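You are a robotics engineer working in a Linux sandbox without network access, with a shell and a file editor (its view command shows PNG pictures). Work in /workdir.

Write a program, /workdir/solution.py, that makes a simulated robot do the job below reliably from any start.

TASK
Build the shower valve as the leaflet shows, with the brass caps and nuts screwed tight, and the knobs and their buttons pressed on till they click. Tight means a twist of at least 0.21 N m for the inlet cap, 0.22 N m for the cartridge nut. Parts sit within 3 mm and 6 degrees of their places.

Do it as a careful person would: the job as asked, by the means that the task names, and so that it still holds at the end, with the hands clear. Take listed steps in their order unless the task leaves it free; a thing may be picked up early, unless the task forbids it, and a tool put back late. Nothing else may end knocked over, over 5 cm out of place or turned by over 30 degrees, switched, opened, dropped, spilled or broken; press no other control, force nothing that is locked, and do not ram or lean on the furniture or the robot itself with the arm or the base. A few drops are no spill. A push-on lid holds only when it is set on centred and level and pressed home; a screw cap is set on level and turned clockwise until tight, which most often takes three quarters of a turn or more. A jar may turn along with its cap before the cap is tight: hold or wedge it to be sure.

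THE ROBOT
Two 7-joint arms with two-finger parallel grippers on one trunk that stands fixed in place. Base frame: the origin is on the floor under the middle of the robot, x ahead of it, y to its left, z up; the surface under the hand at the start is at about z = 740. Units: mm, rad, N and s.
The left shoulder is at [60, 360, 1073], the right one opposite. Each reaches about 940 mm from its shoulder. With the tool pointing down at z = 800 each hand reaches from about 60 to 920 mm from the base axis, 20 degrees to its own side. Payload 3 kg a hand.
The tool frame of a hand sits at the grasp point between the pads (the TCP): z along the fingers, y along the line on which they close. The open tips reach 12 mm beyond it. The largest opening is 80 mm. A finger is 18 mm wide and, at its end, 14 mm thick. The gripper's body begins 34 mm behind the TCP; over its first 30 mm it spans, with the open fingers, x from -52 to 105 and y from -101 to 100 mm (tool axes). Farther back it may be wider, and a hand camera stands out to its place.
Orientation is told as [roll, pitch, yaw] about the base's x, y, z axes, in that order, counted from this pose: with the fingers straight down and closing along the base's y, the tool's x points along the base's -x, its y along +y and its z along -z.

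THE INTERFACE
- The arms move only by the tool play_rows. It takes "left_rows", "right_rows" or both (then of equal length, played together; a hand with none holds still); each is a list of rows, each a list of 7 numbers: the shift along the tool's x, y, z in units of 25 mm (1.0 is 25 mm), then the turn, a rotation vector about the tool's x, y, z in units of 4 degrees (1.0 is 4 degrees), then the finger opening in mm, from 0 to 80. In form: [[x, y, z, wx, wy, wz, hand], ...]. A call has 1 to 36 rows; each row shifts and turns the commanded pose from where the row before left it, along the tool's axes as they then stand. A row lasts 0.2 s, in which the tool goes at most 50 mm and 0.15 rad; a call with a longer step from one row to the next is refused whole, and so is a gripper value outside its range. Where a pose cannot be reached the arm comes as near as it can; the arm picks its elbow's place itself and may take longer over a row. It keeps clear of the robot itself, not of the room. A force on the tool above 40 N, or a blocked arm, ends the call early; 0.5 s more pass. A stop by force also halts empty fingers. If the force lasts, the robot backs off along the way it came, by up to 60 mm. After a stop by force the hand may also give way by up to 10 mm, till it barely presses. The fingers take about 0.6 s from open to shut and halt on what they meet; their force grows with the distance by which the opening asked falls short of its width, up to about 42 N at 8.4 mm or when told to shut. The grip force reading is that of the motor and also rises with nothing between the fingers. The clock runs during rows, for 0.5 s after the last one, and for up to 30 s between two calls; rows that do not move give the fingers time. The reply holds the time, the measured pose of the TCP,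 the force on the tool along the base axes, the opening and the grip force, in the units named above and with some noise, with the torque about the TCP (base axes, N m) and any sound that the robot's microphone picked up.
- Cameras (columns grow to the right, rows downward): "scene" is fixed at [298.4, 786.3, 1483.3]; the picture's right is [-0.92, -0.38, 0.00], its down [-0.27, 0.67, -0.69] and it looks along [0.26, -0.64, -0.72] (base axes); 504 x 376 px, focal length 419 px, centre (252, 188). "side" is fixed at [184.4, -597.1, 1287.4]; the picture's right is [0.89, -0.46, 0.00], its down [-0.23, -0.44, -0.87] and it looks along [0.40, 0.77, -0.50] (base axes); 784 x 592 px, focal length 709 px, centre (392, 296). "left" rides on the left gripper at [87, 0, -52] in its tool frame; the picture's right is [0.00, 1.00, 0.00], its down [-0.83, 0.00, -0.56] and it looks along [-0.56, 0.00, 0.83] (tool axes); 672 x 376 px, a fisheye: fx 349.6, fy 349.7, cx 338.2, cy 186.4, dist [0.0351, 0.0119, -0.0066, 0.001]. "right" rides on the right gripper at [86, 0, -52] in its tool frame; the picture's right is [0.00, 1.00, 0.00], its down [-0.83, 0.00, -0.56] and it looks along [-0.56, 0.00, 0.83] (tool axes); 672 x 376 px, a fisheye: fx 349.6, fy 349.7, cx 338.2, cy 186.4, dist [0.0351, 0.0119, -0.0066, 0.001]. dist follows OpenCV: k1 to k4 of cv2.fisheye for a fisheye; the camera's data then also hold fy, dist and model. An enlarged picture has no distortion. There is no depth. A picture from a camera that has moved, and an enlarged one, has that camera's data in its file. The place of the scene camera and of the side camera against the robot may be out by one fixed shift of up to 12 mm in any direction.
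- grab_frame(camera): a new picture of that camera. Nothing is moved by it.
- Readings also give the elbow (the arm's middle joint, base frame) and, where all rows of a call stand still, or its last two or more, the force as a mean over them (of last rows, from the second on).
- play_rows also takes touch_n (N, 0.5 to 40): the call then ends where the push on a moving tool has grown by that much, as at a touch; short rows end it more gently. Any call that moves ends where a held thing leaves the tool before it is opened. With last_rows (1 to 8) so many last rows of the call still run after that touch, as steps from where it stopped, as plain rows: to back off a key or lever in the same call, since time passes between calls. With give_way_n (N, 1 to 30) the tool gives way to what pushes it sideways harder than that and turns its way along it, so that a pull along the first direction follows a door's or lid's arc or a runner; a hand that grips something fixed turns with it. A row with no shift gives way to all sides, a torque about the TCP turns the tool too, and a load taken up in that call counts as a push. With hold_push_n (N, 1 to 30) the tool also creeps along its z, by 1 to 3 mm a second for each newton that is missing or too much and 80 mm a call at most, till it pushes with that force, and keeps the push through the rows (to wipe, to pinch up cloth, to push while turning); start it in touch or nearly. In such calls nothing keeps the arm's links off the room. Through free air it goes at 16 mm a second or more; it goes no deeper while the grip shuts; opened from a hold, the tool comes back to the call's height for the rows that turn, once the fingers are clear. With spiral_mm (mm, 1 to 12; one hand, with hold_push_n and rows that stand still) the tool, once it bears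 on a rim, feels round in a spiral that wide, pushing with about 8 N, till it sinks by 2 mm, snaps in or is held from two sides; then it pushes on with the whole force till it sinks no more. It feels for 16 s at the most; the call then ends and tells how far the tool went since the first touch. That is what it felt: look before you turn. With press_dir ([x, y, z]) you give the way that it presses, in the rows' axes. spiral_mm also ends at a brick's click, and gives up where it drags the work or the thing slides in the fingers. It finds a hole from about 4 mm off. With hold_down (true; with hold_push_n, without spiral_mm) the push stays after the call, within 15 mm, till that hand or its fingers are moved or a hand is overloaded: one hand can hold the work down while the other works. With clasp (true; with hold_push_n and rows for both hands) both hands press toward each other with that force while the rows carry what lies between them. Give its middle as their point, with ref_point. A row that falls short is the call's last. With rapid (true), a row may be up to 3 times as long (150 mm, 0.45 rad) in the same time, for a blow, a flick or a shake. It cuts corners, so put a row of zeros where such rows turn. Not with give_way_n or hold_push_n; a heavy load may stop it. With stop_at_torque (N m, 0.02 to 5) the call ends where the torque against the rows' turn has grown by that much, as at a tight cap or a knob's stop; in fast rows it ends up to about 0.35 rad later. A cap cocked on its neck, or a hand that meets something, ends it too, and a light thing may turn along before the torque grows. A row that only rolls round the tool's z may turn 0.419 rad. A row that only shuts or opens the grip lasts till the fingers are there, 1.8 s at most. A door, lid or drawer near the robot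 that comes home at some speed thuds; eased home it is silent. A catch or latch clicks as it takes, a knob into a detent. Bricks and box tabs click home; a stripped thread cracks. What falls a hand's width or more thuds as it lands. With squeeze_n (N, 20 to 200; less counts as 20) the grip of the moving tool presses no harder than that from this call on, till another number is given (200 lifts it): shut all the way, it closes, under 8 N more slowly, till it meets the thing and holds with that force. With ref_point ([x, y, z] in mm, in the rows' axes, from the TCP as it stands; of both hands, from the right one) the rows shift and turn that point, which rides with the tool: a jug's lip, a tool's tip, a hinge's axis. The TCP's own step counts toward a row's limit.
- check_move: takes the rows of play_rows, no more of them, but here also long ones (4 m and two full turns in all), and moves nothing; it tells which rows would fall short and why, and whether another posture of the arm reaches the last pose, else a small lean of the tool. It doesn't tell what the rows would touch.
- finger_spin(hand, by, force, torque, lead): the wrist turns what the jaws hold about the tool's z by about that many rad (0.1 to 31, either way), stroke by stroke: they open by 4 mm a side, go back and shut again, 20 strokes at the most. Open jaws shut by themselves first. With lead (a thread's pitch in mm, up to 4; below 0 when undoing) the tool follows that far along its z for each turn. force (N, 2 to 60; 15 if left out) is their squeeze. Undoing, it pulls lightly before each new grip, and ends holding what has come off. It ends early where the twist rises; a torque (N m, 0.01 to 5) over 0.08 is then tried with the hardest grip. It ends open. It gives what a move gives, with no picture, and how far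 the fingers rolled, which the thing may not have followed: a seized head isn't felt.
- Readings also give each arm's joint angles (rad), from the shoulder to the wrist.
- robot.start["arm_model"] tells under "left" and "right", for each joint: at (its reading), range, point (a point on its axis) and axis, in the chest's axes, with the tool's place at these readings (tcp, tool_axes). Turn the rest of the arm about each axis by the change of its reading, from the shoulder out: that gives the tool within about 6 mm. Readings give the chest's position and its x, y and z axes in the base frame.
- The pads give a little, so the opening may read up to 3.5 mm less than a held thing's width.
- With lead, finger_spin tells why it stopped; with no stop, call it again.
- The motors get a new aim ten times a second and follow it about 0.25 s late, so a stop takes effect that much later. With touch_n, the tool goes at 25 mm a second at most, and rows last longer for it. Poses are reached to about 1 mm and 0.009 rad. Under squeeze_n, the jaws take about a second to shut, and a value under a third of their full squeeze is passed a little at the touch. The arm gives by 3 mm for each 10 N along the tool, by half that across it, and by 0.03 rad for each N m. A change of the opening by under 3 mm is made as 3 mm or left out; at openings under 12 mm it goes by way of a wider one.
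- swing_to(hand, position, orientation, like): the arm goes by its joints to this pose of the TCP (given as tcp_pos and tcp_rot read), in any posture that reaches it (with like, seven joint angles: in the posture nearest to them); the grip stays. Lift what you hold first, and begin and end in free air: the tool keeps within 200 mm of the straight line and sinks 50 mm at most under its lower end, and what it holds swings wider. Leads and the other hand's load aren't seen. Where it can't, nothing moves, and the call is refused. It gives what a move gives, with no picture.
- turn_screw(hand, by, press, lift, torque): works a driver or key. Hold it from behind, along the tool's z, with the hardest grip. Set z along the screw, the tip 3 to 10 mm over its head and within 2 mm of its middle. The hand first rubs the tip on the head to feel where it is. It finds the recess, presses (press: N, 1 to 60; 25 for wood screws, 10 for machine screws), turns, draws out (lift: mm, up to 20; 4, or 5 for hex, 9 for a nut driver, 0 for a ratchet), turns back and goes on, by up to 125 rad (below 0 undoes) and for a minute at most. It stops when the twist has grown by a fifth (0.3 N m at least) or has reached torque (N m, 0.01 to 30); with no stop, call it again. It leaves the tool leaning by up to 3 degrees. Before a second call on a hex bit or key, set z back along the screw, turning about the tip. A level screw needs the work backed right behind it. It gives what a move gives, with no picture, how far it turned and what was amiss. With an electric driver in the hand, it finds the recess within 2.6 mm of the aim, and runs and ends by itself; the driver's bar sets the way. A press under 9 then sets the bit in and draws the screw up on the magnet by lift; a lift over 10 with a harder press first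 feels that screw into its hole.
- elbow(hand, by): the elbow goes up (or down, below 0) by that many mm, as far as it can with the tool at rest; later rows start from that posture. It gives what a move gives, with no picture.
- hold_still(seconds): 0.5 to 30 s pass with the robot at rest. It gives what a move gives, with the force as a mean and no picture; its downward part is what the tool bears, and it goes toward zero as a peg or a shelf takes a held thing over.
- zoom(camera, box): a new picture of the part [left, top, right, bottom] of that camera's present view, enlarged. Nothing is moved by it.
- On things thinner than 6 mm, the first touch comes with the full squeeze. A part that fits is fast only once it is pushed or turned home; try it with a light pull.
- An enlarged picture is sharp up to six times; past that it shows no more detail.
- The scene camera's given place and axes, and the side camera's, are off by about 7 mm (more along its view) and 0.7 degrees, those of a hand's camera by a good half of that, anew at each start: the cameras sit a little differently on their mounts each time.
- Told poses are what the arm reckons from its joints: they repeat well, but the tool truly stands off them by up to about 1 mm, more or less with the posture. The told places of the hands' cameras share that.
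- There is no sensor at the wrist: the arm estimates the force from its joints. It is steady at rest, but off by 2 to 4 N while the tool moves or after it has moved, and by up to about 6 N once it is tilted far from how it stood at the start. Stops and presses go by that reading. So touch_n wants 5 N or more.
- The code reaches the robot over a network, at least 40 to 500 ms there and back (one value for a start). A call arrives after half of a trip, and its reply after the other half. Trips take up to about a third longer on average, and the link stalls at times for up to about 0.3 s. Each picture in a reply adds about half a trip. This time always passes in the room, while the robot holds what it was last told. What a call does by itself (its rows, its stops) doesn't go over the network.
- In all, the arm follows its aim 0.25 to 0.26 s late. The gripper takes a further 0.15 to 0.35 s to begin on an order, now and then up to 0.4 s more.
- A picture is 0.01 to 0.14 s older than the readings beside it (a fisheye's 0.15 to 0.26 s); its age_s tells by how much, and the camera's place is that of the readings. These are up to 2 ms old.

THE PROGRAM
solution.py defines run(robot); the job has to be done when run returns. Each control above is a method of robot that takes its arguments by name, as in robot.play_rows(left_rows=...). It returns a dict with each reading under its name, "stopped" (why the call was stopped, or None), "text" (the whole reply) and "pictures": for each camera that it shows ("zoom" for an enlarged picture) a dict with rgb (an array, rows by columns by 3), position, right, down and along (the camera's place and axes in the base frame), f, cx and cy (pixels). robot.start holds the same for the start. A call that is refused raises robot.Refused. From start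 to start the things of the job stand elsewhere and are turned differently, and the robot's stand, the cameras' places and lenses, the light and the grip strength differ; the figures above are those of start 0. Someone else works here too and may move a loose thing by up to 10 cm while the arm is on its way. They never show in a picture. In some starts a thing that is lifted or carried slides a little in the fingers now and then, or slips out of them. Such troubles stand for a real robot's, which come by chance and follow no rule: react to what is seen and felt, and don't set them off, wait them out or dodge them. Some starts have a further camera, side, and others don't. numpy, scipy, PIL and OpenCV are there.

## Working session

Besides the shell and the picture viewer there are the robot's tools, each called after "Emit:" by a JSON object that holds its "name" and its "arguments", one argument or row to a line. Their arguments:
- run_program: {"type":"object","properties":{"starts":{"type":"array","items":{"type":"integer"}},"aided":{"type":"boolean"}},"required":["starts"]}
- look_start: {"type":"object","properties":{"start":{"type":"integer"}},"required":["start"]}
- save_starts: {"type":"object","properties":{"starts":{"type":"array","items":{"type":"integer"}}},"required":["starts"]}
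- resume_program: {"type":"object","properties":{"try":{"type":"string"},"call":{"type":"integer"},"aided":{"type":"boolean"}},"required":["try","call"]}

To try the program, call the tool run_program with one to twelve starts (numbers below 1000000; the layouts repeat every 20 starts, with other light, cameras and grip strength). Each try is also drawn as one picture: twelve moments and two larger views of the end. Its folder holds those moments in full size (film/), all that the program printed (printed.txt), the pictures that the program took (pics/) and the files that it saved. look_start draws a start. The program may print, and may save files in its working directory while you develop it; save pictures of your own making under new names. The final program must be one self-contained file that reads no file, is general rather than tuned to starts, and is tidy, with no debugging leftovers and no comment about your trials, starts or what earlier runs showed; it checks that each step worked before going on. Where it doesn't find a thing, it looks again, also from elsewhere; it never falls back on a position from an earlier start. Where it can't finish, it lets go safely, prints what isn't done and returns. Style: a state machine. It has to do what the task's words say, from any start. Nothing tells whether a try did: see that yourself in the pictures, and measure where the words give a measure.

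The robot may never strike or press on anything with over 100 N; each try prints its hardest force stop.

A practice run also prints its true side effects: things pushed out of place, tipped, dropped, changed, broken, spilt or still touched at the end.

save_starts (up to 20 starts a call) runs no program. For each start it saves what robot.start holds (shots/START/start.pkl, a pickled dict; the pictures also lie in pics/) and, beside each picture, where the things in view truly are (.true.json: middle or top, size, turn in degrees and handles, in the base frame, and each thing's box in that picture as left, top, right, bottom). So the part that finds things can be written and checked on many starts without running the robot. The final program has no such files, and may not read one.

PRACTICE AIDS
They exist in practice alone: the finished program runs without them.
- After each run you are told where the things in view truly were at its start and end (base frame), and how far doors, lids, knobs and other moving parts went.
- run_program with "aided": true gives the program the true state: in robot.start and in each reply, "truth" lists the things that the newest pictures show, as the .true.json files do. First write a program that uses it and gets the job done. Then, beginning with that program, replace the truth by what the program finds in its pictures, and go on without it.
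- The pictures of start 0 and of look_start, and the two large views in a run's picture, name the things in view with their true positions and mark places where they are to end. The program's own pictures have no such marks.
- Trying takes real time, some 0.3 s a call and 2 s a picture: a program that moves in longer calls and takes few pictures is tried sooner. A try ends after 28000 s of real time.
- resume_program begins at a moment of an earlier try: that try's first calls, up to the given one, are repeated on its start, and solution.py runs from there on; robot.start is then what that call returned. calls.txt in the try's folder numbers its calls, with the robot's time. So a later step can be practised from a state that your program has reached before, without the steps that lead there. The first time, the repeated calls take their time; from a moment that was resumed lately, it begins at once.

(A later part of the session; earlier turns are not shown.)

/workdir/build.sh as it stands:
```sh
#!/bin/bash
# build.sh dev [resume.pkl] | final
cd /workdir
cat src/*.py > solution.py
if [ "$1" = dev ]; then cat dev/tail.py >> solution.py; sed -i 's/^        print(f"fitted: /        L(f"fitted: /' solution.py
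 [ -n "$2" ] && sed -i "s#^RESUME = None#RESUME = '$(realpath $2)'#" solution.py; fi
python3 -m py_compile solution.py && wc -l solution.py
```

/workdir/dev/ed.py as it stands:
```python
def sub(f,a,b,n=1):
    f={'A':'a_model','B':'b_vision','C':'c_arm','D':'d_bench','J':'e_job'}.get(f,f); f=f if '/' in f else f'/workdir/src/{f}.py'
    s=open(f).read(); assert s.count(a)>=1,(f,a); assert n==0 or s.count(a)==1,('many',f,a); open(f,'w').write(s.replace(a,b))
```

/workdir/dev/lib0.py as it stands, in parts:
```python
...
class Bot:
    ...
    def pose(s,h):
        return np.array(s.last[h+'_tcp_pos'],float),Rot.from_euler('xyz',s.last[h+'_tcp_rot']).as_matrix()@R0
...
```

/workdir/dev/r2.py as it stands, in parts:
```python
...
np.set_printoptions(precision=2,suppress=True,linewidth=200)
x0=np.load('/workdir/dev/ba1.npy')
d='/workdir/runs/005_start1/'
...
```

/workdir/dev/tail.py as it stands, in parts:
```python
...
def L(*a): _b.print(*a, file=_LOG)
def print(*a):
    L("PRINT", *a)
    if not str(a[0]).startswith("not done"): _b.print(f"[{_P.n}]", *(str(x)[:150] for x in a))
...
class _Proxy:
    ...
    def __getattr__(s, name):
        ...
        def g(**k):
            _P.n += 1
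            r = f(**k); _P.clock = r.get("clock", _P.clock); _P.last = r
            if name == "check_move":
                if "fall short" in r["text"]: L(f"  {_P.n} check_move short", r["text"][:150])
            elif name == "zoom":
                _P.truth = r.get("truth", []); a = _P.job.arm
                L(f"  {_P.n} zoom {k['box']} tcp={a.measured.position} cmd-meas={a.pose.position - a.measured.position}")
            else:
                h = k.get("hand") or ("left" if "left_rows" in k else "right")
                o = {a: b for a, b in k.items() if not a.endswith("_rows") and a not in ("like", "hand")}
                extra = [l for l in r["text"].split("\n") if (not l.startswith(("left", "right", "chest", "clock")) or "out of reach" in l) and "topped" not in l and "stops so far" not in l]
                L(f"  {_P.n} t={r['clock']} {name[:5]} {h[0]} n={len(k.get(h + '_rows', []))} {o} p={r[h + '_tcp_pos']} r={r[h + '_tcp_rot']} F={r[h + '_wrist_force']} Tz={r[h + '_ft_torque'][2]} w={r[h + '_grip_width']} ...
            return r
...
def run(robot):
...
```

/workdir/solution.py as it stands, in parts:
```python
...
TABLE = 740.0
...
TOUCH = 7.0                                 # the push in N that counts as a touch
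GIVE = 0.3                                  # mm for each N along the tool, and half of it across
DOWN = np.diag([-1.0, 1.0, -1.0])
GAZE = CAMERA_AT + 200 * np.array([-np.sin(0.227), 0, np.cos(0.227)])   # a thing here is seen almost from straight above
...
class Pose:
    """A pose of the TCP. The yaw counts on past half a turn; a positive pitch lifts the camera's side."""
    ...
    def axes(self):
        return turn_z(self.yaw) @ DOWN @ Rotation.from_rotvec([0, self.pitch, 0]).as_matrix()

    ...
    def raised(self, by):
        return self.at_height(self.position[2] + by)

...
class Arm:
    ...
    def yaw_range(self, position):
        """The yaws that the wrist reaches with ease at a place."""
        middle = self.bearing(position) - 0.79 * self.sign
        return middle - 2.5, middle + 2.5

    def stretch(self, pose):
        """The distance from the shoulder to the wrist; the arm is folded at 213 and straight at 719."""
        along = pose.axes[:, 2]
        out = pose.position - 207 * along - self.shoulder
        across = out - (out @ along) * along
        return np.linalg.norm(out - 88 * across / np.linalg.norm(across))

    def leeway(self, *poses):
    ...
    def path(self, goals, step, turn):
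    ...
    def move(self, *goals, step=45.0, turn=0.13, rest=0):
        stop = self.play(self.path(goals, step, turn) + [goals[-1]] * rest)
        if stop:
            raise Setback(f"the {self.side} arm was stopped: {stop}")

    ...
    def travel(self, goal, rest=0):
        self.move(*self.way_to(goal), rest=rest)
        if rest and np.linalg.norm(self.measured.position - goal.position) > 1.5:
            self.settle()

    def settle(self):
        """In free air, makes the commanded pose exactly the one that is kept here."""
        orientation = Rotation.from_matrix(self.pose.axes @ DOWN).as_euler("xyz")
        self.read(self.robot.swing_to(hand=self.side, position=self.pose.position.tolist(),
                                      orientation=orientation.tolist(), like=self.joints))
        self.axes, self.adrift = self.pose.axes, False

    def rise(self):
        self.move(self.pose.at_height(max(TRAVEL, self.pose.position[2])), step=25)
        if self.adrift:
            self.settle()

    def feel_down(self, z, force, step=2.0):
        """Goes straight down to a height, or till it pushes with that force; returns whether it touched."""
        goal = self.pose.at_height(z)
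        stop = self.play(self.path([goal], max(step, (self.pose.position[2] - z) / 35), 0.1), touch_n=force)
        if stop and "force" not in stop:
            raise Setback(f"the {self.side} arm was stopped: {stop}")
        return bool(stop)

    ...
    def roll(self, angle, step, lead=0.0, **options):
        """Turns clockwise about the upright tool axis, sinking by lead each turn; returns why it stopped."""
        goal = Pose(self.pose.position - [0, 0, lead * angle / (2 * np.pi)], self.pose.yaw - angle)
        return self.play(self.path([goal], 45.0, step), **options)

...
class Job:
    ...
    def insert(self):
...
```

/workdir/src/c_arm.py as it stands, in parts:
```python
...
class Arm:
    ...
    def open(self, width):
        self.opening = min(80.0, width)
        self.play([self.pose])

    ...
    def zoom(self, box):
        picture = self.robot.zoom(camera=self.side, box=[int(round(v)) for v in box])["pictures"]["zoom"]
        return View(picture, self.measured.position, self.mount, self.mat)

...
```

Emit:
{"name": "run_program", "arguments": {
  "starts": [0,3,4,6,7,8],
  "aided": true
}}

```text
start 0: the program did not end by itself; ended at 126 s after 117 calls; force stops 0; side effects: none; picture: runs/030_start0/film.png
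truly, at the start (base frame, mm): check valve middle [532.0, 257.0, 750.0], turned 148.0 degrees; gauze strainer middle [462.0, 258.0, 747.0], turned -50.0 degrees; check valve middle [555.0, -136.0, 750.0], turned 63.0 degrees; gauze strainer middle [714.0, 9.0, 747.0], turned 98.0 degrees; thermostat cartridge middle [600.0, -249.0, 772.0], turned -31.0 degrees; chrome sleeve middle [664.0, 454.0, 760.0], turned -147.0 degrees; flow cartridge middle [569.0, 320.0, 772.0], turned -35.0 degrees; chrome sleeve middle [616.0, -136.0, 760.0], turned -145.0 degrees; trim plate middle [765.0, 300.0, 754.0], turned -90.0 degrees; stop ring middle [794.0, 72.0, 745.0], turned 35.0 degrees; inlet cap middle [550.0, 521.0, 753.0], turned -122.0 degrees; inlet cap middle [506.0, -100.0, 753.0], turned -151.0 degrees; cartridge nut middle [480.0, 440.0, 748.0], turned -156.0 degrees; black knob middle [479.0, 143.0, 753.0], turned 158.0 degrees; red knob button middle [442.0, -170.0, 748.0], turned -152.0 degrees; cartridge nut middle [495.0, 27.0, 748.0], turned -140.0 degrees
truly, at the end (base frame, mm): check valve middle [532.0, 257.0, 750.0], turned 148.0 degrees; gauze strainer middle [462.0, 258.0, 747.0], turned -50.0 degrees; check valve middle [555.0, -136.0, 750.0], turned 63.0 degrees; gauze strainer middle [714.0, 9.0, 747.0], turned 98.0 degrees; thermostat cartridge middle [600.0, -249.0, 772.0], turned -31.0 degrees; chrome sleeve middle [664.0, 454.0, 760.0], turned -147.0 degrees; flow cartridge middle [569.0, 320.0, 772.0], turned -35.0 degrees; chrome sleeve middle [616.0, -136.0, 760.0], turned -145.0 degrees; trim plate middle [765.0, 300.0, 754.0], turned -90.0 degrees; stop ring middle [794.0, 72.0, 745.0], turned 35.0 degrees; inlet cap middle [550.0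, 521.0, 753.0], turned -122.0 degrees; inlet cap middle [506.0, -100.0, 753.0], turned -151.0 degrees; cartridge nut middle [480.0, 440.0, 748.0], turned -156.0 degrees; black knob middle [479.0, 143.0, 753.0], turned 158.0 degrees; red knob button middle [442.0, -170.0, 748.0], turned -152.0 degrees; cartridge nut middle [495.0, 27.0, 748.0], turned -140.0 degrees

start 3: the program ran to its end; ended at 1503 s after 759 calls; force stops 0; side effects: none; picture: runs/030_start3/film.png
truly, at the start (base frame, mm): check valve middle [426.0, 249.0, 750.0], turned 173.0 degrees; gauze strainer middle [384.0, 238.0, 747.0], turned -23.0 degrees; check valve middle [382.0, -337.0, 750.0], turned 23.0 degrees; gauze strainer middle [345.0, -45.0, 747.0], turned -176.0 degrees; thermostat cartridge middle [391.0, -71.0, 772.0], turned -39.0 degrees; chrome sleeve middle [539.0, 411.0, 760.0], turned -147.0 degrees; flow cartridge middle [377.0, 310.0, 772.0], turned 37.0 degrees; chrome sleeve middle [469.0, -404.0, 760.0], turned 7.0 degrees; trim plate middle [665.0, 200.0, 754.0], turned -90.0 degrees; stop ring middle [447.0, -49.0, 745.0], turned -159.0 degrees; inlet cap middle [390.0, 83.0, 753.0], turned 6.0 degrees; inlet cap middle [485.0, -279.0, 753.0], turned -30.0 degrees; cartridge nut middle [446.0, 362.0, 748.0], turned -128.0 degrees; black knob middle [424.0, 176.0, 753.0], turned 169.0 degrees; red knob button middle [411.0, -137.0, 748.0], turned 22.0 degrees; cartridge nut middle [606.0, -187.0, 748.0], turned 132.0 degrees
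truly, at the end (base frame, mm): check valve middle [531.0, 98.0, 790.0], turned 98.0 degrees; gauze strainer middle [531.0, 99.0, 799.0], turned -23.0 degrees; check valve middle [530.0, -97.0, 790.0], turned 38.0 degrees; gauze strainer middle [530.0, -97.0, 799.0], turned 137.0 degrees; thermostat cartridge middle [530.0, 36.0, 804.0], turned -50.0 degrees; chrome sleeve middle [530.0, 36.0, 800.0], turned -147.0 degrees; flow cartridge middle [530.0, -36.0, 804.0], turned 28.0 degrees; chrome sleeve middle [530.0, -36.0, 800.0], turned 7.0 degrees; trim plate middle [530.0, -1.0, 813.0], turned -90.0 degrees; stop ring middle [530.0, 36.0, 825.0], turned -158.0 degrees; inlet cap middle [530.0, 98.0, 796.0], turned -2.0 degrees; inlet cap middle [530.0, -98.0, 796.0], turned -11.0 degrees; cartridge nut middle [530.0, -36.0, 794.0], turned -131.0 degrees; black knob middle [530.0, 36.0, 834.0], turned -147.0 degrees; red knob button middle [530.0, 36.0, 848.0], turned 53.0 degrees; cartridge nut middle [530.0, 36.0, 794.0], turned -177.0 degrees
[635] PICK: the fingers did not find the black knob
fitted 18 calls 759 clock 1502.6

start 4: the simulator could not run this start; take another

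start 6: the program ran to its end; ended at 1658 s after 750 calls; force stops 1, the hardest at 40 N; side effects: none; picture: runs/030_start6/film.png
truly, at the start (base frame, mm): check valve middle [548.0, 422.0, 750.0], turned -150.0 degrees; gauze strainer middle [395.0, 75.0, 747.0], turned 59.0 degrees; check valve middle [334.0, -203.0, 750.0], turned -100.0 degrees; gauze strainer middle [561.0, -122.0, 747.0], turned 74.0 degrees; thermostat cartridge middle [392.0, -431.0, 772.0], turned -130.0 degrees; chrome sleeve middle [498.0, 488.0, 760.0], turned -138.0 degrees; flow cartridge middle [405.0, 330.0, 772.0], turned 13.0 degrees; chrome sleeve middle [362.0, -66.0, 760.0], turned 46.0 degrees; trim plate middle [615.0, 250.0, 754.0], turned -90.0 degrees; stop ring middle [414.0, -254.0, 745.0], turned -107.0 degrees; inlet cap middle [466.0, 337.0, 753.0], turned -1.0 degrees; inlet cap middle [575.0, -235.0, 753.0], turned 175.0 degrees; cartridge nut middle [383.0, 185.0, 748.0], turned -141.0 degrees; black knob middle [399.0, 10.0, 753.0], turned -7.0 degrees; red knob button middle [384.0, -174.0, 748.0], turned -149.0 degrees; cartridge nut middle [480.0, -205.0, 748.0], turned 49.0 degrees
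truly, at the end (base frame, mm): check valve middle [480.0, 148.0, 790.0], turned -149.0 degrees; gauze strainer middle [480.0, -48.0, 799.0], turned 16.0 degrees; check valve middle [480.0, -48.0, 790.0], turned -100.0 degrees; gauze strainer middle [480.0, 149.0, 799.0], turned 64.0 degrees; thermostat cartridge middle [480.0, 86.0, 804.0], turned -118.0 degrees; chrome sleeve middle [480.0, 14.0, 800.0], turned -138.0 degrees; flow cartridge middle [480.0, 14.0, 804.0], turned 28.0 degrees; chrome sleeve middle [480.0, 86.0, 800.0], turned 76.0 degrees; trim plate middle [480.0, 50.0, 813.0], turned -90.0 degrees; stop ring middle [480.0, 87.0, 825.0], turned -113.0 degrees; inlet cap middle [480.0, -48.0, 796.0], turned 87.0 degrees; inlet cap middle [480.0, 148.0, 796.0], turned -133.0 degrees; cartridge nut middle [480.0, 86.0, 794.0], turned -99.0 degrees; black knob middle [480.0, 86.0, 834.0], turned -97.0 degrees; red knob button middle [480.0, 86.0, 848.0], turned -149.0 degrees; cartridge nut middle [480.0, 14.0, 794.0], turned 80.0 degrees
[185] PICK: the fingers did not find the gauze strainer
fitted 18 calls 750 clock 1658.1

start 7: the program ran to its end; ended at 1418 s after 753 calls; force stops 0; side effects: none; picture: runs/030_start7/film.png
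truly, at the start (base frame, mm): check valve middle [546.0, 257.0, 750.0], turned -95.0 degrees; gauze strainer middle [692.0, 367.0, 747.0], turned 129.0 degrees; check valve middle [443.0, -92.0, 750.0], turned -126.0 degrees; gauze strainer middle [624.0, 8.0, 747.0], turned 142.0 degrees; thermostat cartridge middle [681.0, 124.0, 772.0], turned 71.0 degrees; chrome sleeve middle [375.0, 397.0, 760.0], turned -161.0 degrees; flow cartridge middle [365.0, 192.0, 772.0], turned 28.0 degrees; chrome sleeve middle [580.0, -102.0, 760.0], turned 158.0 degrees; trim plate middle [615.0, 300.0, 754.0], turned -90.0 degrees; stop ring middle [380.0, 114.0, 745.0], turned 15.0 degrees; inlet cap middle [450.0, 362.0, 753.0], turned -97.0 degrees; inlet cap middle [338.0, -297.0, 753.0], turned 86.0 degrees; cartridge nut middle [492.0, 449.0, 748.0], turned 82.0 degrees; black knob middle [393.0, 295.0, 753.0], turned -9.0 degrees; red knob button middle [365.0, -174.0, 748.0], turned 38.0 degrees; cartridge nut middle [335.0, 48.0, 748.0], turned 177.0 degrees
truly, at the end (base frame, mm): check valve middle [480.0, 198.0, 790.0], turned -20.0 degrees; gauze strainer middle [480.0, 2.0, 799.0], turned 69.0 degrees; check valve middle [480.0, 2.0, 790.0], turned -141.0 degrees; gauze strainer middle [480.0, 198.0, 799.0], turned 140.0 degrees; thermostat cartridge middle [480.0, 136.0, 804.0], turned 5.0 degrees; chrome sleeve middle [481.0, 64.0, 800.0], turned -161.0 degrees; flow cartridge middle [480.0, 64.0, 804.0], turned -5.0 degrees; chrome sleeve middle [480.0, 136.0, 800.0], turned 158.0 degrees; trim plate middle [480.0, 100.0, 813.0], turned -90.0 degrees; stop ring middle [481.0, 136.0, 825.0], turned -67.0 degrees; inlet cap middle [480.0, 198.0, 796.0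], turned -50.0 degrees; inlet cap middle [480.0, 2.0, 796.0], turned 109.0 degrees; cartridge nut middle [480.0, 64.0, 794.0], turned 64.0 degrees; black knob middle [480.0, 136.0, 834.0], turned -10.0 degrees; red knob button middle [480.0, 136.0, 848.0], turned 37.0 degrees; cartridge nut middle [480.0, 136.0, 794.0], turned -158.0 degrees
[450] ALIGN: the left arm was stopped: stopped in row 4 (left hand): the held thing left the tool; the commanded pose is now the measured one
[470] ALIGN: the left arm was stopped: stopped in row 9 (left hand): the held thing left the tool; the commanded pose is now the measured one
fitted 18 calls 753 clock 1418.1

start 8: the program ran to its end; ended at 1474 s after 731 calls; force stops 0; side effects: none; picture: runs/030_start8/film.png
truly, at the start (base frame, mm): check valve middle [455.0, -44.0, 750.0], turned -67.0 degrees; gauze strainer middle [656.0, 12.0, 747.0], turned 61.0 degrees; check valve middle [665.0, -256.0, 750.0], turned 132.0 degrees; gauze strainer middle [555.0, -305.0, 747.0], turned 102.0 degrees; thermostat cartridge middle [399.0, -22.0, 772.0], turned 129.0 degrees; chrome sleeve middle [518.0, 173.0, 760.0], turned 14.0 degrees; flow cartridge middle [470.0, 97.0, 772.0], turned 129.0 degrees; chrome sleeve middle [690.0, -121.0, 760.0], turned -27.0 degrees; trim plate middle [715.0, 150.0, 754.0], turned -90.0 degrees; stop ring middle [498.0, -226.0, 745.0], turned -67.0 degrees; inlet cap middle [435.0, 223.0, 753.0], turned -157.0 degrees; inlet cap middle [432.0, -213.0, 753.0], turned -90.0 degrees; cartridge nut middle [595.0, 211.0, 748.0], turned -91.0 degrees; black knob middle [633.0, 403.0, 753.0], turned 11.0 degrees; red knob button middle [766.0, -21.0, 748.0], turned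 -38.0 degrees; cartridge nut middle [779.0, -264.0, 748.0], turned -73.0 degrees
truly, at the end (base frame, mm): check valve middle [580.0, -148.0, 790.0], turned 8.0 degrees; gauze strainer middle [580.0, -148.0, 799.0], turned -45.0 degrees; check valve middle [580.0, 49.0, 790.0], turned 129.0 degrees; gauze strainer middle [580.0, 48.0, 799.0], turned 101.0 degrees; thermostat cartridge middle [581.0, -14.0, 804.0], turned 135.0 degrees; chrome sleeve middle [518.0, 173.0, 760.0], turned 14.0 degrees; flow cartridge middle [581.0, -86.0, 804.0], turned 117.0 degrees; chrome sleeve middle [690.0, -121.0, 760.0], turned -27.0 degrees; trim plate middle [715.0, 150.0, 754.0], turned -90.0 degrees; stop ring middle [498.0, -226.0, 745.0], turned -67.0 degrees; inlet cap middle [580.0, 48.0, 796.0], turned -153.0 degrees; inlet cap middle [580.0, -148.0, 796.0], turned -95.0 degrees; cartridge nut middle [480.0, -111.0, 749.0], turned 63.0 degrees; black knob middle [633.0, 403.0, 753.0], turned 11.0 degrees; red knob button middle [766.0, -21.0, 748.0], turned -38.0 degrees; cartridge nut middle [580.0, -14.0, 794.0], turned 123.0 degrees
[402] INSERT: the left arm was stopped: out of reach
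[422] INSERT: the left arm was stopped: out of reach
[442] INSERT: the left arm was stopped: out of reach
[462] INSERT: the left arm was stopped: out of reach
[482] INSERT: the left arm was stopped: out of reach
[486] SET_ASIDE: the left arm was stopped: stopped in row 8 (left hand): the held thing left the tool; the commanded pose is now the measured one
[559] SEARCH: the left arm was stopped: stopped in row 7 (left hand): the arm was blocked; the commanded pose is now the measured one
[560] RECOVER: the left arm was stopped: stopped in row 1 (left hand): the arm was blocked (forearm on something outside); the commanded pose is now the mea
[570] SEARCH: the left arm was stopped: stopped in row 5 (left hand): the arm was blocked; the commanded pose is now the measured one
[671] INSERT: the cartridge nut does not go in
[689] ALIGN: the cartridge nut has slid in the fingers
[706] ALIGN: the cartridge nut has slid in the fingers
[723] ALIGN: the cartridge nut has slid in the fingers
fitted 9 calls 731 clock 1474.3
```

```bash
cd /workdir; free -m; ls runs/030_start0 | head -8; tail -4 runs/030_start0/log.txt | cut -c1-200; cat runs/030_start0/printed.txt | tail -5; ls runs/ | tail -7; dmesg 2>/dev/null | tail -3; cat /sys/fs/cgroup/memory.events /sys/fs/cgroup/memory.max /sys/fs/cgroup/memory.peak 2>/dev/null; du -sh runs; df -h /workdir | tail -1
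```

```text
               total        used        free      shared  buff/cache   available
Mem:            3984         316        3572          13         318        3668
Swap:              0           0           0
calls.txt
film
film.png
lens.pkl
log.txt
pics
printed.txt
solution.py
  114 zoom [202, 0, 472, 270] tcp=[636.6 152.6 917.8] cmd-meas=[-0.23 -0.64  0.07]
  116 t=125.7 play_ l n=12 {} p=[610.6, 173.8, 917.8] r=[0.003, -0.002, 1.309] F=[1.2, -0.5, -0.4] Tz=0.06 w=80.0 g=0.0 q7=1.306  
  117 zoom [203, 0, 472, 270] tcp=[610.6 173.8 917.8] cmd-meas=[-0.43 -0.83  0.07]
    calibrate 19 [-7.53  1.56  2.53] [-1.6  -3.93  3.56] [630.77 100.07 740.  ] 1.51833453777246 0.6500794070937004
029_start1
030_start0
030_start3
030_start4
030_start6
030_start7
030_start8
1.1G	runs
/dev/vda        252G  2.6G   79G   4% /
```

```bash
cd /workdir && cat > dev/lg.sh <<'E'
#!/bin/bash
# lg.sh RUN from to [width]
awk -v a=$2 -v b=$3 '/^  [0-9]+ /{n=$1} n>=a&&n<=b' /workdir/runs/$1/log.txt | grep -v "^  [0-9]* zoom" | sed "s/array(//g; s/  */ /g; s/play_ //; s/{'position[^}]*}//; s/ {} / /; s/\([0-9]\.[0-9][0-9][0-9]\)[0-9]*/\1/g; s/'//g; s/ t=[0-9.]*//; s/, /,/g" | cut -c1-${4:-210}
E
chmod +x dev/lg.sh; dev/lg.sh 030_start7 440 490 260; grep -n "force" runs/030_start6/log.txt | cut -c1-330
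```

```text
 440 l n=5 p=[480.4,135.7,915.0] r=[0.0,0.0,-1.431] F=[0.1,1.6,-1.7] Tz=0.09 w=21.8 g=0.1 q7=-0.897 
 441 swing l n=0  p=[480.1,135.4,914.7] r=[0.0,0.001,-1.44] F=[0.6,2.0,0.2] Tz=0.09 w=21.8 g=0.0 q7=-0.904 
fitted: cartridge nut on TEMP
CHOOSE 9 call 441
 cartridge nut left [492. 449.1 740. ] yaw 1.05 pitch 0.00 gap 28 cpu 0.4
PICK 9 call 442
 443 l n=24 p=[512.6,485.4,900.3] r=[-0.001,0.0,1.049] F=[1.5,2.8,0.2] Tz=0.13 w=51.7 g=0.1 q7=0.801 
 match [0. 0.13 0. ] 0.989
 pinpoint cartridge nut ([492. ,449.23,740. ]),0.0) truth-found ([-0. ,-0.23,-0.5 ]),0,82.0,[740.0,757.0])
 445 l n=3 p=[492.4,449.1,830.5] r=[-0.001,0.0,1.049] F=[-1.0,0.4,0.5] Tz=0.16 w=51.7 g=0.0 q7=0.967 
 446 l n=18 {touch_n: 7.0} p=[492.1,448.9,760.5] r=[-0.001,0.0,1.049] F=[1.8,0.6,1.4] Tz=0.08 w=51.7 g=0.0 q7=1.08 
 447 l n=1 {squeeze_n: 200} p=[492.1,448.9,760.4] r=[-0.001,0.0,1.049] F=[1.8,0.5,1.3] Tz=0.08 w=37.3 g=30.2 q7=1.08 
 held cartridge nut -0.149 truth-exp ([-0.23,-0.1 ,-0.5 ]),0,82.0,[740.0,757.0])
 449 l n=3 p=[491.7,449.0,780.2] r=[-0.001,0.0,1.049] F=[0.1,1.3,-2.4] Tz=0.06 w=37.3 g=29.9 q7=1.052 
ALIGN 9 call 449
 450 l n=15 p=[492.1,444.9,912.9] r=[0.0,-0.004,1.049] F=[1.0,1.1,0.3] Tz=0.17 w=0.0 g=21.6 q7=0.841 row 4 (left hand): the held thing left the tool 
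PRINT ALIGN: the left arm was stopped: stopped in row 4 (left hand): the held thing left the tool; the commanded pose is now the measured one
RECOVER 9 call 450
 451 l n=1 p=[492.1,444.8,915.4] r=[0.002,-0.004,1.049] F=[1.1,1.8,0.2] Tz=0.24 w=0.0 g=22.0 q7=0.838 
 452 swing l n=0  p=[492.0,444.8,915.3] r=[0.002,-0.004,1.049] F=[1.1,1.7,0.2] Tz=0.24 w=0.0 g=21.8 q7=0.838 
CHOOSE 9 call 452
SEARCH 9 call 452
 454 l n=13 p=[361.9,444.8,1059.6] r=[0.0,0.003,0.0] F=[1.1,2.0,-0.4] Tz=0.19 w=0.0 g=22.8 q7=-0.311 
 457 l n=7 p=[452.3,444.6,1059.6] r=[0.0,0.003,0.0] F=[-0.5,-0.6,-1.2] Tz=0.26 w=0.0 g=22.6 q7=-0.251 
 460 l n=7 p=[542.2,444.8,1059.9] r=[-0.002,0.0,0.0] F=[1.2,1.4,-1.5] Tz=0.05 w=0.0 g=22.3 q7=-0.194 
 loose [(trim plat,[615.,301.])),(chrome kn,[ 511.,-234.])),(stop ring,[380.,114.])),(red knob ,[ 365.,-174.])),(chrome sl,[ 579.,-102.])),(black kno,[393.,295.])),(cartridge,[526.,429.])),(chrome sl,[375.,398.])),(blue knob,[377.,566.]))] missing [] ([739.82,
CHOOSE 9 call 461
 cartridge nut left [525.87 429.47 740. ] yaw 1.05 pitch 0.00 gap 16 cpu 0.4
PICK 9 call 462
 463 l n=13 p=[546.6,465.0,899.6] r=[0.002,0.004,1.046] F=[-0.6,0.2,1.5] Tz=0.12 w=51.5 g=0.2 q7=0.85 
 match [-0. -0.09 0. ] 0.979
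 pinpoint cartridge nut ([525.86,429.37,740. ]),0.0) truth-found ([ 0.14,-0.37,-0.5 ]),0,80.0,[740.0,757.0])
 465 l n=3 p=[525.9,428.8,829.5] r=[0.002,0.0,1.045] F=[0.6,2.7,-0.2] Tz=0.26 w=51.5 g=0.1 q7=0.956 
 466 l n=18 {touch_n: 7.0} p=[525.6,429.4,759.4] r=[0.002,0.0,1.047] F=[0.6,1.8,1.7] Tz=-0.06 w=51.5 g=0.1 q7=1.021 
 467 l n=1 {squeeze_n: 200} p=[525.6,429.3,759.6] r=[0.0,0.0,1.047] F=[0.5,1.7,1.7] Tz=-0.06 w=37.1 g=29.9 q7=1.021 
 held cartridge nut -0.064 truth-exp ([ 0.3 ,-0.47,-0.5 ]),0,80.0,[740.0,757.0])
 469 l n=2 p=[525.8,429.4,779.2] r=[0.0,0.0,1.047] F=[0.8,1.3,-1.7] Tz=0.17 w=37.1 g=29.4 q7=1.007 
ALIGN 9 call 469
 470 l n=16 p=[513.8,288.0,921.4] r=[0.0,-0.009,1.07] F=[1.2,2.3,0.8] Tz=0.11 w=0.0 g=23.6 q7=1.234 row 9 (left hand): the held thing left the tool [heard: thud]
PRINT ALIGN: the left arm was stopped: stopped in row 9 (left hand): the held thing left the tool; the commanded pose is now the measured one
RECOVER 9 call 470
 471 l n=1 p=[513.9,287.5,921.4] r=[0.0,-0.007,1.07] F=[1.7,2.9,0.6] Tz=0.15 w=0.0 g=23.6 q7=1.232 
 472 swing l n=0  p=[513.9,287.6,921.4] r=[0.0,-0.007,1.07] F=[1.8,2.9,0.6] Tz=0.15 w=0.0 g=23.6 q7=1.232 
CHOOSE 9 call 472
SEARCH 9 call 472
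 474 l n=13 p=[383.7,288.3,1060.0] r=[0.001,0.004,0.0] F=[1.0,-0.8,-1.5] Tz=0.14 w=0.0 g=24.1 q7=0.143 
 477 l n=7 p=[473.7,287.8,1059.4] r=[0.0,0.0,-0.002] F=[-0.7,1.2,1.2] Tz=0.04 w=0.0 g=23.8 q7=0.131 
 480 l n=7 p=[563.5,288.2,1059.9] r=[0.0,0.0,0.0] F=[1.3,0.7,1.2] Tz=0.13 w=0.0 g=23.8 q7=0.131 
 loose [(trim plat,[615.,301.])),(chrome kn,[ 511.,-234.])),(stop ring,[380.,114.])),(red knob ,[ 365.,-174.])),(chrome sl,[ 579.,-102.])),(chrome sl,[375.,398.])),(blue knob,[377.,566.])),(cartridge,[517.,337.])),(black kno,[393.,295.]))] missing [] ([739.82,
CHOOSE 9 call 481
 cartridge nut left [516.67 337.47 740. ] yaw 1.05 pitch 0.00 gap 19 cpu 0.4
PICK 9 call 482
 483 l n=13 p=[537.2,374.1,900.0] r=[0.004,0.002,1.044] F=[-0.2,1.3,1.4] Tz=0.23 w=51.5 g=0.1 q7=1.021 
 match [-0.05 -0.16 0. ] 0.979
 pinpoint cartridge nut ([516.62,337.31,740. ]),0.0) truth-found ([ 0.38,-0.31,-0.5 ]),0,60.0,[740.0,757.0])
 485 l n=3 p=[515.9,337.0,830.5] r=[0.004,0.002,1.044] F=[1.3,1.4,2.0] Tz=0.11 w=51.5 g=0.0 q7=1.124 
 486 l n=18 {touch_n: 7.0} p=[516.6,337.1,759.7] r=[0.004,0.002,1.044] F=[0.3,-0.3,0.8] Tz=0.26 w=51.5 g=0.2 q7=1.145 
 487 l n=1 {squeeze_n: 200} p=[516.6,337.2,759.8] r=[0.004,0.0,1.044] F=[0.2,-0.4,0.9] Tz=0.25 w=37.4 g=29.5 q7=1.145 
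 held cartridge nut -0.207 truth-exp ([ 0.39,-0.31,0.5 ]),0,60.0,[740.0,757.0])
 489 l n=2 p=[516.1,337.7,779.5] r=[0.004,0.002,1.044] F=[-0.3,1.5,-1.7] Tz=0.11 w=37.4 g=29.6 q7=1.138 
ALIGN 9 call 489
 490 l n=14 p=[498.2,101.7,928.1] r=[-0.004,0.0,1.096] F=[0.7,0.9,0.4] Tz=0.09 w=37.4 g=30.1 q7=1.662 
818:  670 t=1501.5 play_ l n=1 {} p=[480.6, 86.3, 842.7] r=[-0.002, 0.0, -1.572] F=[2.2, 1.4, -0.8] Tz=-0.05 w=45.9 g=0.2 q7=-0.827 row 1 (left hand): the force on the tool passed its limit at 40 N (the readings are from after the stop) 
```

```bash
cd /workdir && dev/lg.sh 030_start8 399 403 330; dev/lg.sh 030_start8 482 500 260;  dev/lg.sh 030_start8 540 576 230 | grep -v "^CH"; dev/lg.sh 030_start6 666 672 230; python3 -c "
from PIL import Image; import glob
for f in sorted(glob.glob('runs/030_start8/pics/*zoom.png'))[::12]: print(Image.open(f).size,end='')"
```

```text
 399 swing l n=0  p=[599.6,23.4,928.8] r=[-0.001,0.003,1.087] F=[0.5,2.1,0.6] Tz=0.19 w=37.4 g=38.4 q7=2.059 
 held cartridge nut -0.064 truth-exp ([-0.21,-0.63,-0.2 ]),0,-89.0,[908.0,925.0])
 match [-0.2 0.15 0. ] 0.639
INSERT 8 call 401
 402 l n=5 p=[594.4,14.1,928.9] r=[-0.001,0.003,1.087] F=[-1.4,-1.1,0.4] Tz=-0.07 w=37.4 g=38.2 q7=2.077 [left hand out of reach,approached as far as the arm can: row 1 (row 1: joint 1,7 at its end (1 is at the shoulder); short by 30.0 mm and 0.0 rad)]
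PRINT INSERT: the left arm was stopped: out of reach
RECOVER 8 call 402
 403 l n=1 p=[594.3,14.1,928.9] r=[-0.001,0.003,1.087] F=[-0.5,-1.0,0.7] Tz=-0.05 w=37.4 g=37.5 q7=2.077 
 482 l n=5 p=[594.5,14.2,930.0] r=[-0.002,0.002,1.08] F=[0.3,0.8,-0.3] Tz=0.03 w=37.0 g=38.0 q7=2.073 [left hand out of reach,approached as far as the arm can: row 1 (row 1: joint 1,7 at its end (1 is at the shoulder); short by 31.0 mm and 0.0 rad)]
PRINT INSERT: the left arm was stopped: out of reach
RECOVER 8 call 482
 483 l n=1 p=[594.2,13.9,929.8] r=[0.0,0.002,1.08] F=[0.0,0.4,-0.6] Tz=0.0 w=37.0 g=38.1 q7=2.073 
 484 swing l n=0  p=[594.2,13.9,929.9] r=[0.0,0.0,1.08] F=[-0.1,0.3,-0.6] Tz=0.0 w=37.0 g=38.2 q7=2.073 
SET_ASIDE 8 call 484
 486 l n=9 p=[477.7,15.5,835.3] r=[0.004,-0.002,0.525] F=[-1.4,-0.3,-0.2] Tz=0.05 w=0.0 g=25.3 q7=1.826 row 8 (left hand): the held thing left the tool [heard: thud]
PRINT SET_ASIDE: the left arm was stopped: stopped in row 8 (left hand): the held thing left the tool; the commanded pose is now the measured one
RECOVER 8 call 486
 487 l n=4 p=[477.1,15.4,915.2] r=[0.004,-0.002,0.527] F=[-0.9,0.7,1.1] Tz=0.05 w=0.0 g=24.9 q7=1.731 
 488 swing l n=0  p=[477.2,15.3,915.1] r=[0.004,-0.002,0.527] F=[-0.8,1.1,1.2] Tz=0.05 w=0.0 g=24.6 q7=1.731 
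CHOOSE 8 call 488
 490 l n=15 p=[369.7,529.9,1050.2] r=[-0.002,0.0,0.0] F=[-0.9,-0.9,0.4] Tz=-0.08 w=0.0 g=24.9 q7=0.333 
 cartridge nut right [ 779.4 -263.9 740. ] yaw 0.52 pitch 0.00 gap 21 cpu 0.4
PICK 8 call 490
 491 r n=17 p=[815.5,-243.6,901.7] r=[-0.003,-0.004,0.52] F=[1.6,-0.4,-1.0] Tz=-0.11 w=51.8 g=0.0 q7=-0.288 
 492 swing r n=0  p=[815.8,-243.8,900.4] r=[-0.003,-0.004,0.52] F=[1.7,-0.3,-0.9] Tz=-0.08 w=51.8 g=0.1 q7=-0.288 
 match [ 0.18 -0.48 0. ] 0.968
 pinpoint cartridge nut ([ 779.58,-264.38,740. ]),0.0) truth-found ([-0.58,0.38,-0.5 ]),0,-73.0,[740.0,757.0])
 494 r n=3 p=[779.7,-264.3,831.0] r=[-0.003,-0.004,0.52] F=[1.2,0.4,0.2] Tz=-0.1 w=51.8 g=0.1 q7=-0.288 
 495 r n=18 {touch_n: 7.0} p=[779.7,-264.3,760.0] r=[-0.002,0.0,0.52] F=[1.7,1.1,-0.6] Tz=-0.07 w=51.8 g=0.1 q7=-0.284 
 496 r n=1 {squeeze_n: 200} p=[779.7,-264.3,760.1] r=[-0.002,0.0,0.52] F=[1.8,1.1,-0.8] Tz=-0.03 w=36.6 g=38.1 q7=-0.284 
 held cartridge nut 0.235 truth-exp ([-0.58,0.39,-0.5 ]),0,-73.0,[740.0,757.0])
 498 r n=2 p=[779.6,-264.3,779.3] r=[-0.002,0.0,0.52] F=[1.3,0.4,-1.1] Tz=0.17 w=36.6 g=37.3 q7=-0.286 
ALIGN 8 call 498
 499 r n=33 p=[549.2,-41.4,928.5] r=[0.003,-0.002,-2.403] F=[1.3,0.0,-1.1] Tz=-0.12 w=36.6 g=37.7 q7=-2.962 
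 held cartridge nut 0.235 truth-exp ([-0.31,0.34,0.1 ]),0,120.0,[908.0,926.0])
 540 r n=20 {stop_at_torque: 0.38} p=[580.3,-12.8,806.0] r=[0.001,0.002,1.292] F=[1.9,0.8,-1.2] Tz=-0.26 w=37.0 g=38.4 q7=-0.522 row 3 (right hand): the torque grew by the amount asked 
 541 r n=1 p=[580.2,-12.7,806.0] r=[0.002,0.002,1.297] F=[0.9,0.1,-1.2] Tz=-0.05 w=47.0 g=0.1 q7=-0.525 
 542 r n=1 p=[580.4,-12.9,806.1] r=[0.002,0.004,1.379] F=[0.7,-0.3,-0.3] Tz=-0.24 w=47.0 g=0.2 q7=-0.599 
 543 r n=1 p=[580.3,-12.8,806.1] r=[0.002,0.002,1.379] F=[0.8,-0.3,-0.2] Tz=-0.23 w=47.0 g=0.1 q7=-0.597 
 544 r n=1 p=[580.3,-12.9,806.1] r=[0.002,0.002,1.379] F=[0.7,-0.4,-0.3] Tz=-0.23 w=40.0 g=0.0 q7=-0.597 
 545 r n=1 {squeeze_n: 200} p=[580.2,-12.8,806.1] r=[0.002,0.002,1.379] F=[0.4,0.1,-0.4] Tz=-0.28 w=37.0 g=38.1 q7=-0.597 
 546 r n=10 {stop_at_torque: 0.25} p=[580.3,-12.6,806.1] r=[0.002,0.002,1.37] F=[0.3,0.9,1.0] Tz=-0.22 w=37.0 g=38.3 q7=-0.59 row 2 (right hand): the torque grew by the amount asked 
 547 r n=1 p=[580.3,-12.7,806.1] r=[0.002,0.002,1.372] F=[1.3,0.1,0.3] Tz=-0.06 w=47.0 g=0.0 q7=-0.592 
 548 r n=2 p=[580.0,-12.5,826.3] r=[0.002,0.002,1.373] F=[1.3,0.2,-1.1] Tz=-0.15 w=47.0 g=0.1 q7=-0.602 
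 549 r n=1 p=[579.9,-13.6,826.5] r=[0.002,0.002,1.373] F=[1.2,-0.1,-0.8] Tz=0.04 w=47.0 g=0.1 q7=-0.604 
 550 r n=1 p=[579.8,-13.6,826.4] r=[0.002,0.002,1.373] F=[1.2,-0.3,-1.0] Tz=0.03 w=21.8 g=0.1 q7=-0.604 
 551 r n=10 {touch_n: 7.0} p=[580.2,-14.2,815.2] r=[0.002,0.002,1.372] F=[0.6,0.4,1.5] Tz=0.12 w=21.8 g=0.1 q7=-0.599 row 8 (right hand): TOUCH 
 552 r n=4 p=[579.7,-14.4,914.8] r=[0.002,0.002,1.372] F=[1.4,0.2,-0.1] Tz=-0.24 w=21.8 g=0.0 q7=-0.651 
 553 swing r n=0  p=[579.8,-14.2,914.7] r=[0.002,0.002,1.372] F=[1.3,0.4,0.0] Tz=-0.26 w=21.8 g=0.1 q7=-0.651 
fitted: cartridge nut on TEMP
SEARCH 9 call 553
 554 r n=16 p=[369.6,-530.1,1050.0] r=[0.001,-0.001,0.0] F=[1.9,-0.5,-0.5] Tz=-0.16 w=21.8 g=0.1 q7=-0.44 
 556 l n=7 p=[289.4,540.1,1060.1] r=[-0.002,0.0,0.0] F=[0.0,1.0,0.7] Tz=0.02 w=0.0 g=25.2 q7=0.206 
 559 l n=8 p=[441.9,539.3,1060.1] r=[-0.008,0.007,0.002] F=[-2.0,0.1,2.4] Tz=0.11 w=0.0 g=24.9 q7=0.321 row 7 (left hand): the arm was blocked [the left forearm leant on something,up to 169 N]
PRINT SEARCH: the left arm was stopped: stopped in row 7 (left hand): the arm was blocked; the commanded pose is now the measured one
RECOVER 9 call 559
 560 l n=1 p=[441.7,539.6,1060.5] r=[-0.008,0.009,0.002] F=[-1.4,-1.3,2.1] Tz=0.08 w=0.0 g=24.7 q7=0.321 row 1 (left hand): the arm was blocked (forearm on something outside) [the left forearm leant on something,up to 35 N,hardest
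PRINT RECOVER: the left arm was stopped: stopped in row 1 (left hand): the arm was blocked (forearm on something outside); the commanded pose is now the measured one
RECOVER 9 call 560
 561 l n=1 p=[441.9,539.7,1060.3] r=[-0.008,0.007,0.004] F=[-0.8,-0.9,2.3] Tz=0.12 w=0.0 g=24.4 q7=0.323 [the left forearm leant on something,up to 13 N,hardest press of base,trunk or arm so far: 34 N]
 562 swing l n=0  p=[442.1,539.3,1060.9] r=[0.002,0.011,0.002] F=[-0.7,0.5,2.0] Tz=0.11 w=0.0 g=25.4 q7=0.295 [the left forearm leant on something,up to 11 N,hardest press of base,trunk or arm so far: 34 N]
SEARCH 9 call 562
 564 l n=8 p=[311.4,539.9,1060.1] r=[0.004,-0.002,0.002] F=[0.0,-1.6,2.5] Tz=0.19 w=0.0 g=24.7 q7=0.197 [hardest press of base,trunk or arm so far: 34 N]
 567 l n=7 p=[401.7,539.6,1059.7] r=[0.004,-0.002,0.002] F=[0.0,1.3,0.2] Tz=0.09 w=0.0 g=24.1 q7=0.272 [hardest press of base,trunk or arm so far: 34 N]
 570 l n=7 p=[471.4,539.7,1059.6] r=[-0.002,0.009,0.002] F=[-1.5,0.0,2.5] Tz=0.22 w=0.0 g=24.4 q7=0.237 row 5 (left hand): the arm was blocked [the left forearm leant on something,up to 168 N,hardest press of base,trunk or arm so 
PRINT SEARCH: the left arm was stopped: stopped in row 5 (left hand): the arm was blocked; the commanded pose is now the measured one
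RECOVER 9 call 570
 571 l n=1 p=[471.3,539.8,1059.7] r=[-0.002,0.007,0.003] F=[-1.5,-0.2,2.6] Tz=0.23 w=0.0 g=25.1 q7=0.237 [hardest press of base,trunk or arm so far: 43 N]
 572 swing l n=0  p=[471.5,539.8,1059.7] r=[-0.002,0.009,0.002] F=[-1.5,0.0,1.6] Tz=0.11 w=0.0 g=25.0 q7=0.202 [hardest press of base,trunk or arm so far: 43 N]
SEARCH 9 call 572
 574 l n=8 p=[340.8,539.9,1059.9] r=[0.0,0.003,0.002] F=[0.0,0.2,1.9] Tz=-0.02 w=0.0 g=24.6 q7=0.154 [hardest press of base,trunk or arm so far: 43 N]
 666 l n=8 {hold_push_n: 14} p=[481.2,86.3,844.1] r=[0.002,0.0,-1.572] F=[-1.2,0.4,12.4] Tz=-0.01 w=41.0 g=41.4 q7=-0.829 
 667 l n=8 {hold_push_n: 24} p=[480.6,86.2,843.0] r=[0.0,0.0,-1.572] F=[-4.6,4.0,24.4] Tz=0.05 w=41.0 g=41.4 q7=-0.829 [heard: snap]
 668 l n=8 {hold_push_n: 30} p=[480.6,86.2,843.0] r=[0.002,0.0,-1.572] F=[-6.1,5.0,29.2] Tz=0.05 w=41.0 g=42.3 q7=-0.829 
CHECK 14 call 668
 669 l n=1 p=[480.6,86.2,843.0] r=[0.0,0.0,-1.572] F=[0.4,0.3,8.3] Tz=0.05 w=41.0 g=41.5 q7=-0.829 
 670 l n=1 p=[480.6,86.3,842.7] r=[-0.002,0.0,-1.572] F=[2.2,1.4,-0.8] Tz=-0.05 w=45.9 g=0.2 q7=-0.827 row 1 (left hand): the force on the tool passed its limit at 40 N (the readings are from after the stop) 
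 671 l n=2 p=[480.3,85.9,871.3] r=[-0.002,0.0,-1.572] F=[1.2,0.2,-2.3] Tz=0.08 w=50.9 g=0.0 q7=-0.871 
 672 l n=1 p=[480.3,85.9,871.2] r=[-0.002,0.0,-1.572] F=[1.2,0.3,-2.3] Tz=0.08 w=50.9 g=0.0 q7=-0.871 
(672, 672)(672, 672)(672, 672)(672, 672)(672, 672)(672, 672)(672, 672)(672, 672)(672, 672)(672, 672)(672, 672)(672, 672)
```

View /workdir/runs/030_start8/film.png

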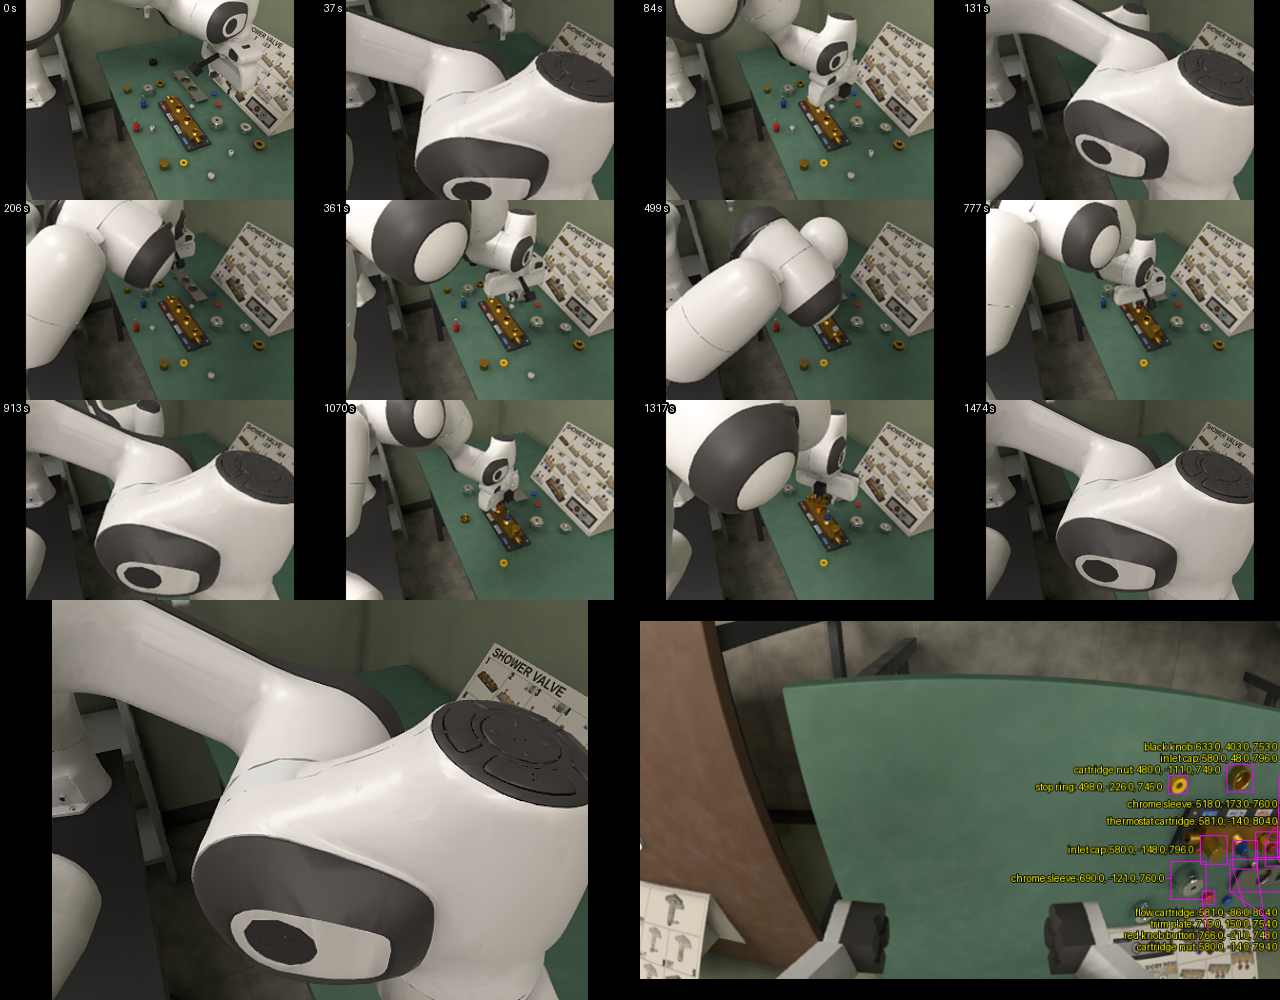

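```bash
cd /workdir && python3 - <<'E'
import sys; sys.path.insert(0,'/workdir/dev')
from ed import sub
sub('C','''    def stretch(self, pose):
        """The distance from the shoulder to the wrist; the arm is folded at 213 and straight at 719."""
        along = pose.axes[:, 2]
        out = pose.position - 207 * along - self.shoulder
        across = out - (out @ along) * along
        return np.linalg.norm(out - 88 * across / np.linalg.norm(across))
''','''    def wrist(self, pose):
        """Where the wrist is, from the shoulder."""
        along = pose.axes[:, 2]
        out = pose.position - 207 * along - self.shoulder
        across = out - (out @ along) * along
        return out - 88 * across / np.linalg.norm(across)

    def stretch(self, pose):
        """The distance from the shoulder to the wrist; the arm is folded at 213 and straight at 719."""
        return np.linalg.norm(self.wrist(pose))

    def posture(self, pose):
        """Joint angles near those that reach a pose with the elbow up, where it is clear of the room."""
        wrist = self.wrist(pose)
        bearing, span = np.arctan2(wrist[1], wrist[0]), np.clip(np.linalg.norm(wrist), 213, 719)
        shoulder = (np.arctan2(np.hypot(*wrist[:2]), wrist[2]) - 0.255
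                    - np.arccos((UPPER_ARM ** 2 + span ** 2 - FOREARM ** 2) / (2 * UPPER_ARM * span)))
        elbow = 0.467 + np.arccos((span ** 2 - UPPER_ARM ** 2 - FOREARM ** 2) / (2 * UPPER_ARM * FOREARM))
        return [float(angle) for angle in (-self.sign * bearing, shoulder, 0, elbow, 0, np.pi - shoulder - elbow,
                                           self.sign * (pose.yaw - bearing))]
''')
sub('C','''DOWN = np.diag''','''UPPER_ARM, FOREARM = 326.6, 392.8
DOWN = np.diag''')
sub('C','''orientation=orientation.tolist(), like=self.joints))''','''orientation=orientation.tolist(), like=self.posture(self.pose)))''')
sub('C','''        """In free air, makes the commanded pose exactly the one that is kept here."""''','''        """In free air, brings the elbow back up and makes the commanded pose exactly the one that is kept here."""''')
sub('/workdir/dev/tail.py','''q7={r[h + '_joint angles'][6]}"''','''q={[round(x, 1) for x in r[h + '_joint angles']]}"''')
E
cat > dev/exp.sh <<'E'
#!/bin/bash
# exp.sh file : src + dev logging + an experiment that defines go(job)
cd /workdir; ./build.sh dev $2 >/dev/null; cat $1 >> solution.py; sed -i 's/^    job.run()$/    go(job)/' solution.py; python3 -m py_compile solution.py
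E
chmod +x dev/exp.sh; cat > dev/x2.py <<'E'

def go(job):
    a = job.arm = job.arms[1]; a.rise(); a.open(30)
    for p in (0, -0.3, -0.4, -0.5, -0.65, 0.7, 0.85, 1.0, 1.15):
        g = Pose(np.array([560., -490, 830]), 0.0, p)
        a.travel(g, rest=1); a.feel_down(740, TOUCH); L("LEAN", p, a.measured.position[2] - TABLE); a.move(a.pose.raised(40)); a.adrift = True; a.rise()
    a.travel(Pose(np.array([480., -98, 915]), 0.0)); a.settle()
    lo, hi = a.yaw_range(a.pose.position)
    for i in range(3):
        a.roll(a.pose.yaw - hi, 0.41); a.roll(hi - lo, 0.3)
    a.settle()
    for x, y, w in ((390, -340, 1.5), (700, -200, -1), (350, 100, 3), (380, -450, 0), (600, 0, -1.5), (390, -340, 1.5)):
        a.travel(Pose(np.array([x, y, 915.]), w)); L("NOM", np.array(a.posture(a.pose)))
    a.settle()
E
dev/exp.sh dev/x2.py
```

```text
(no output)
```

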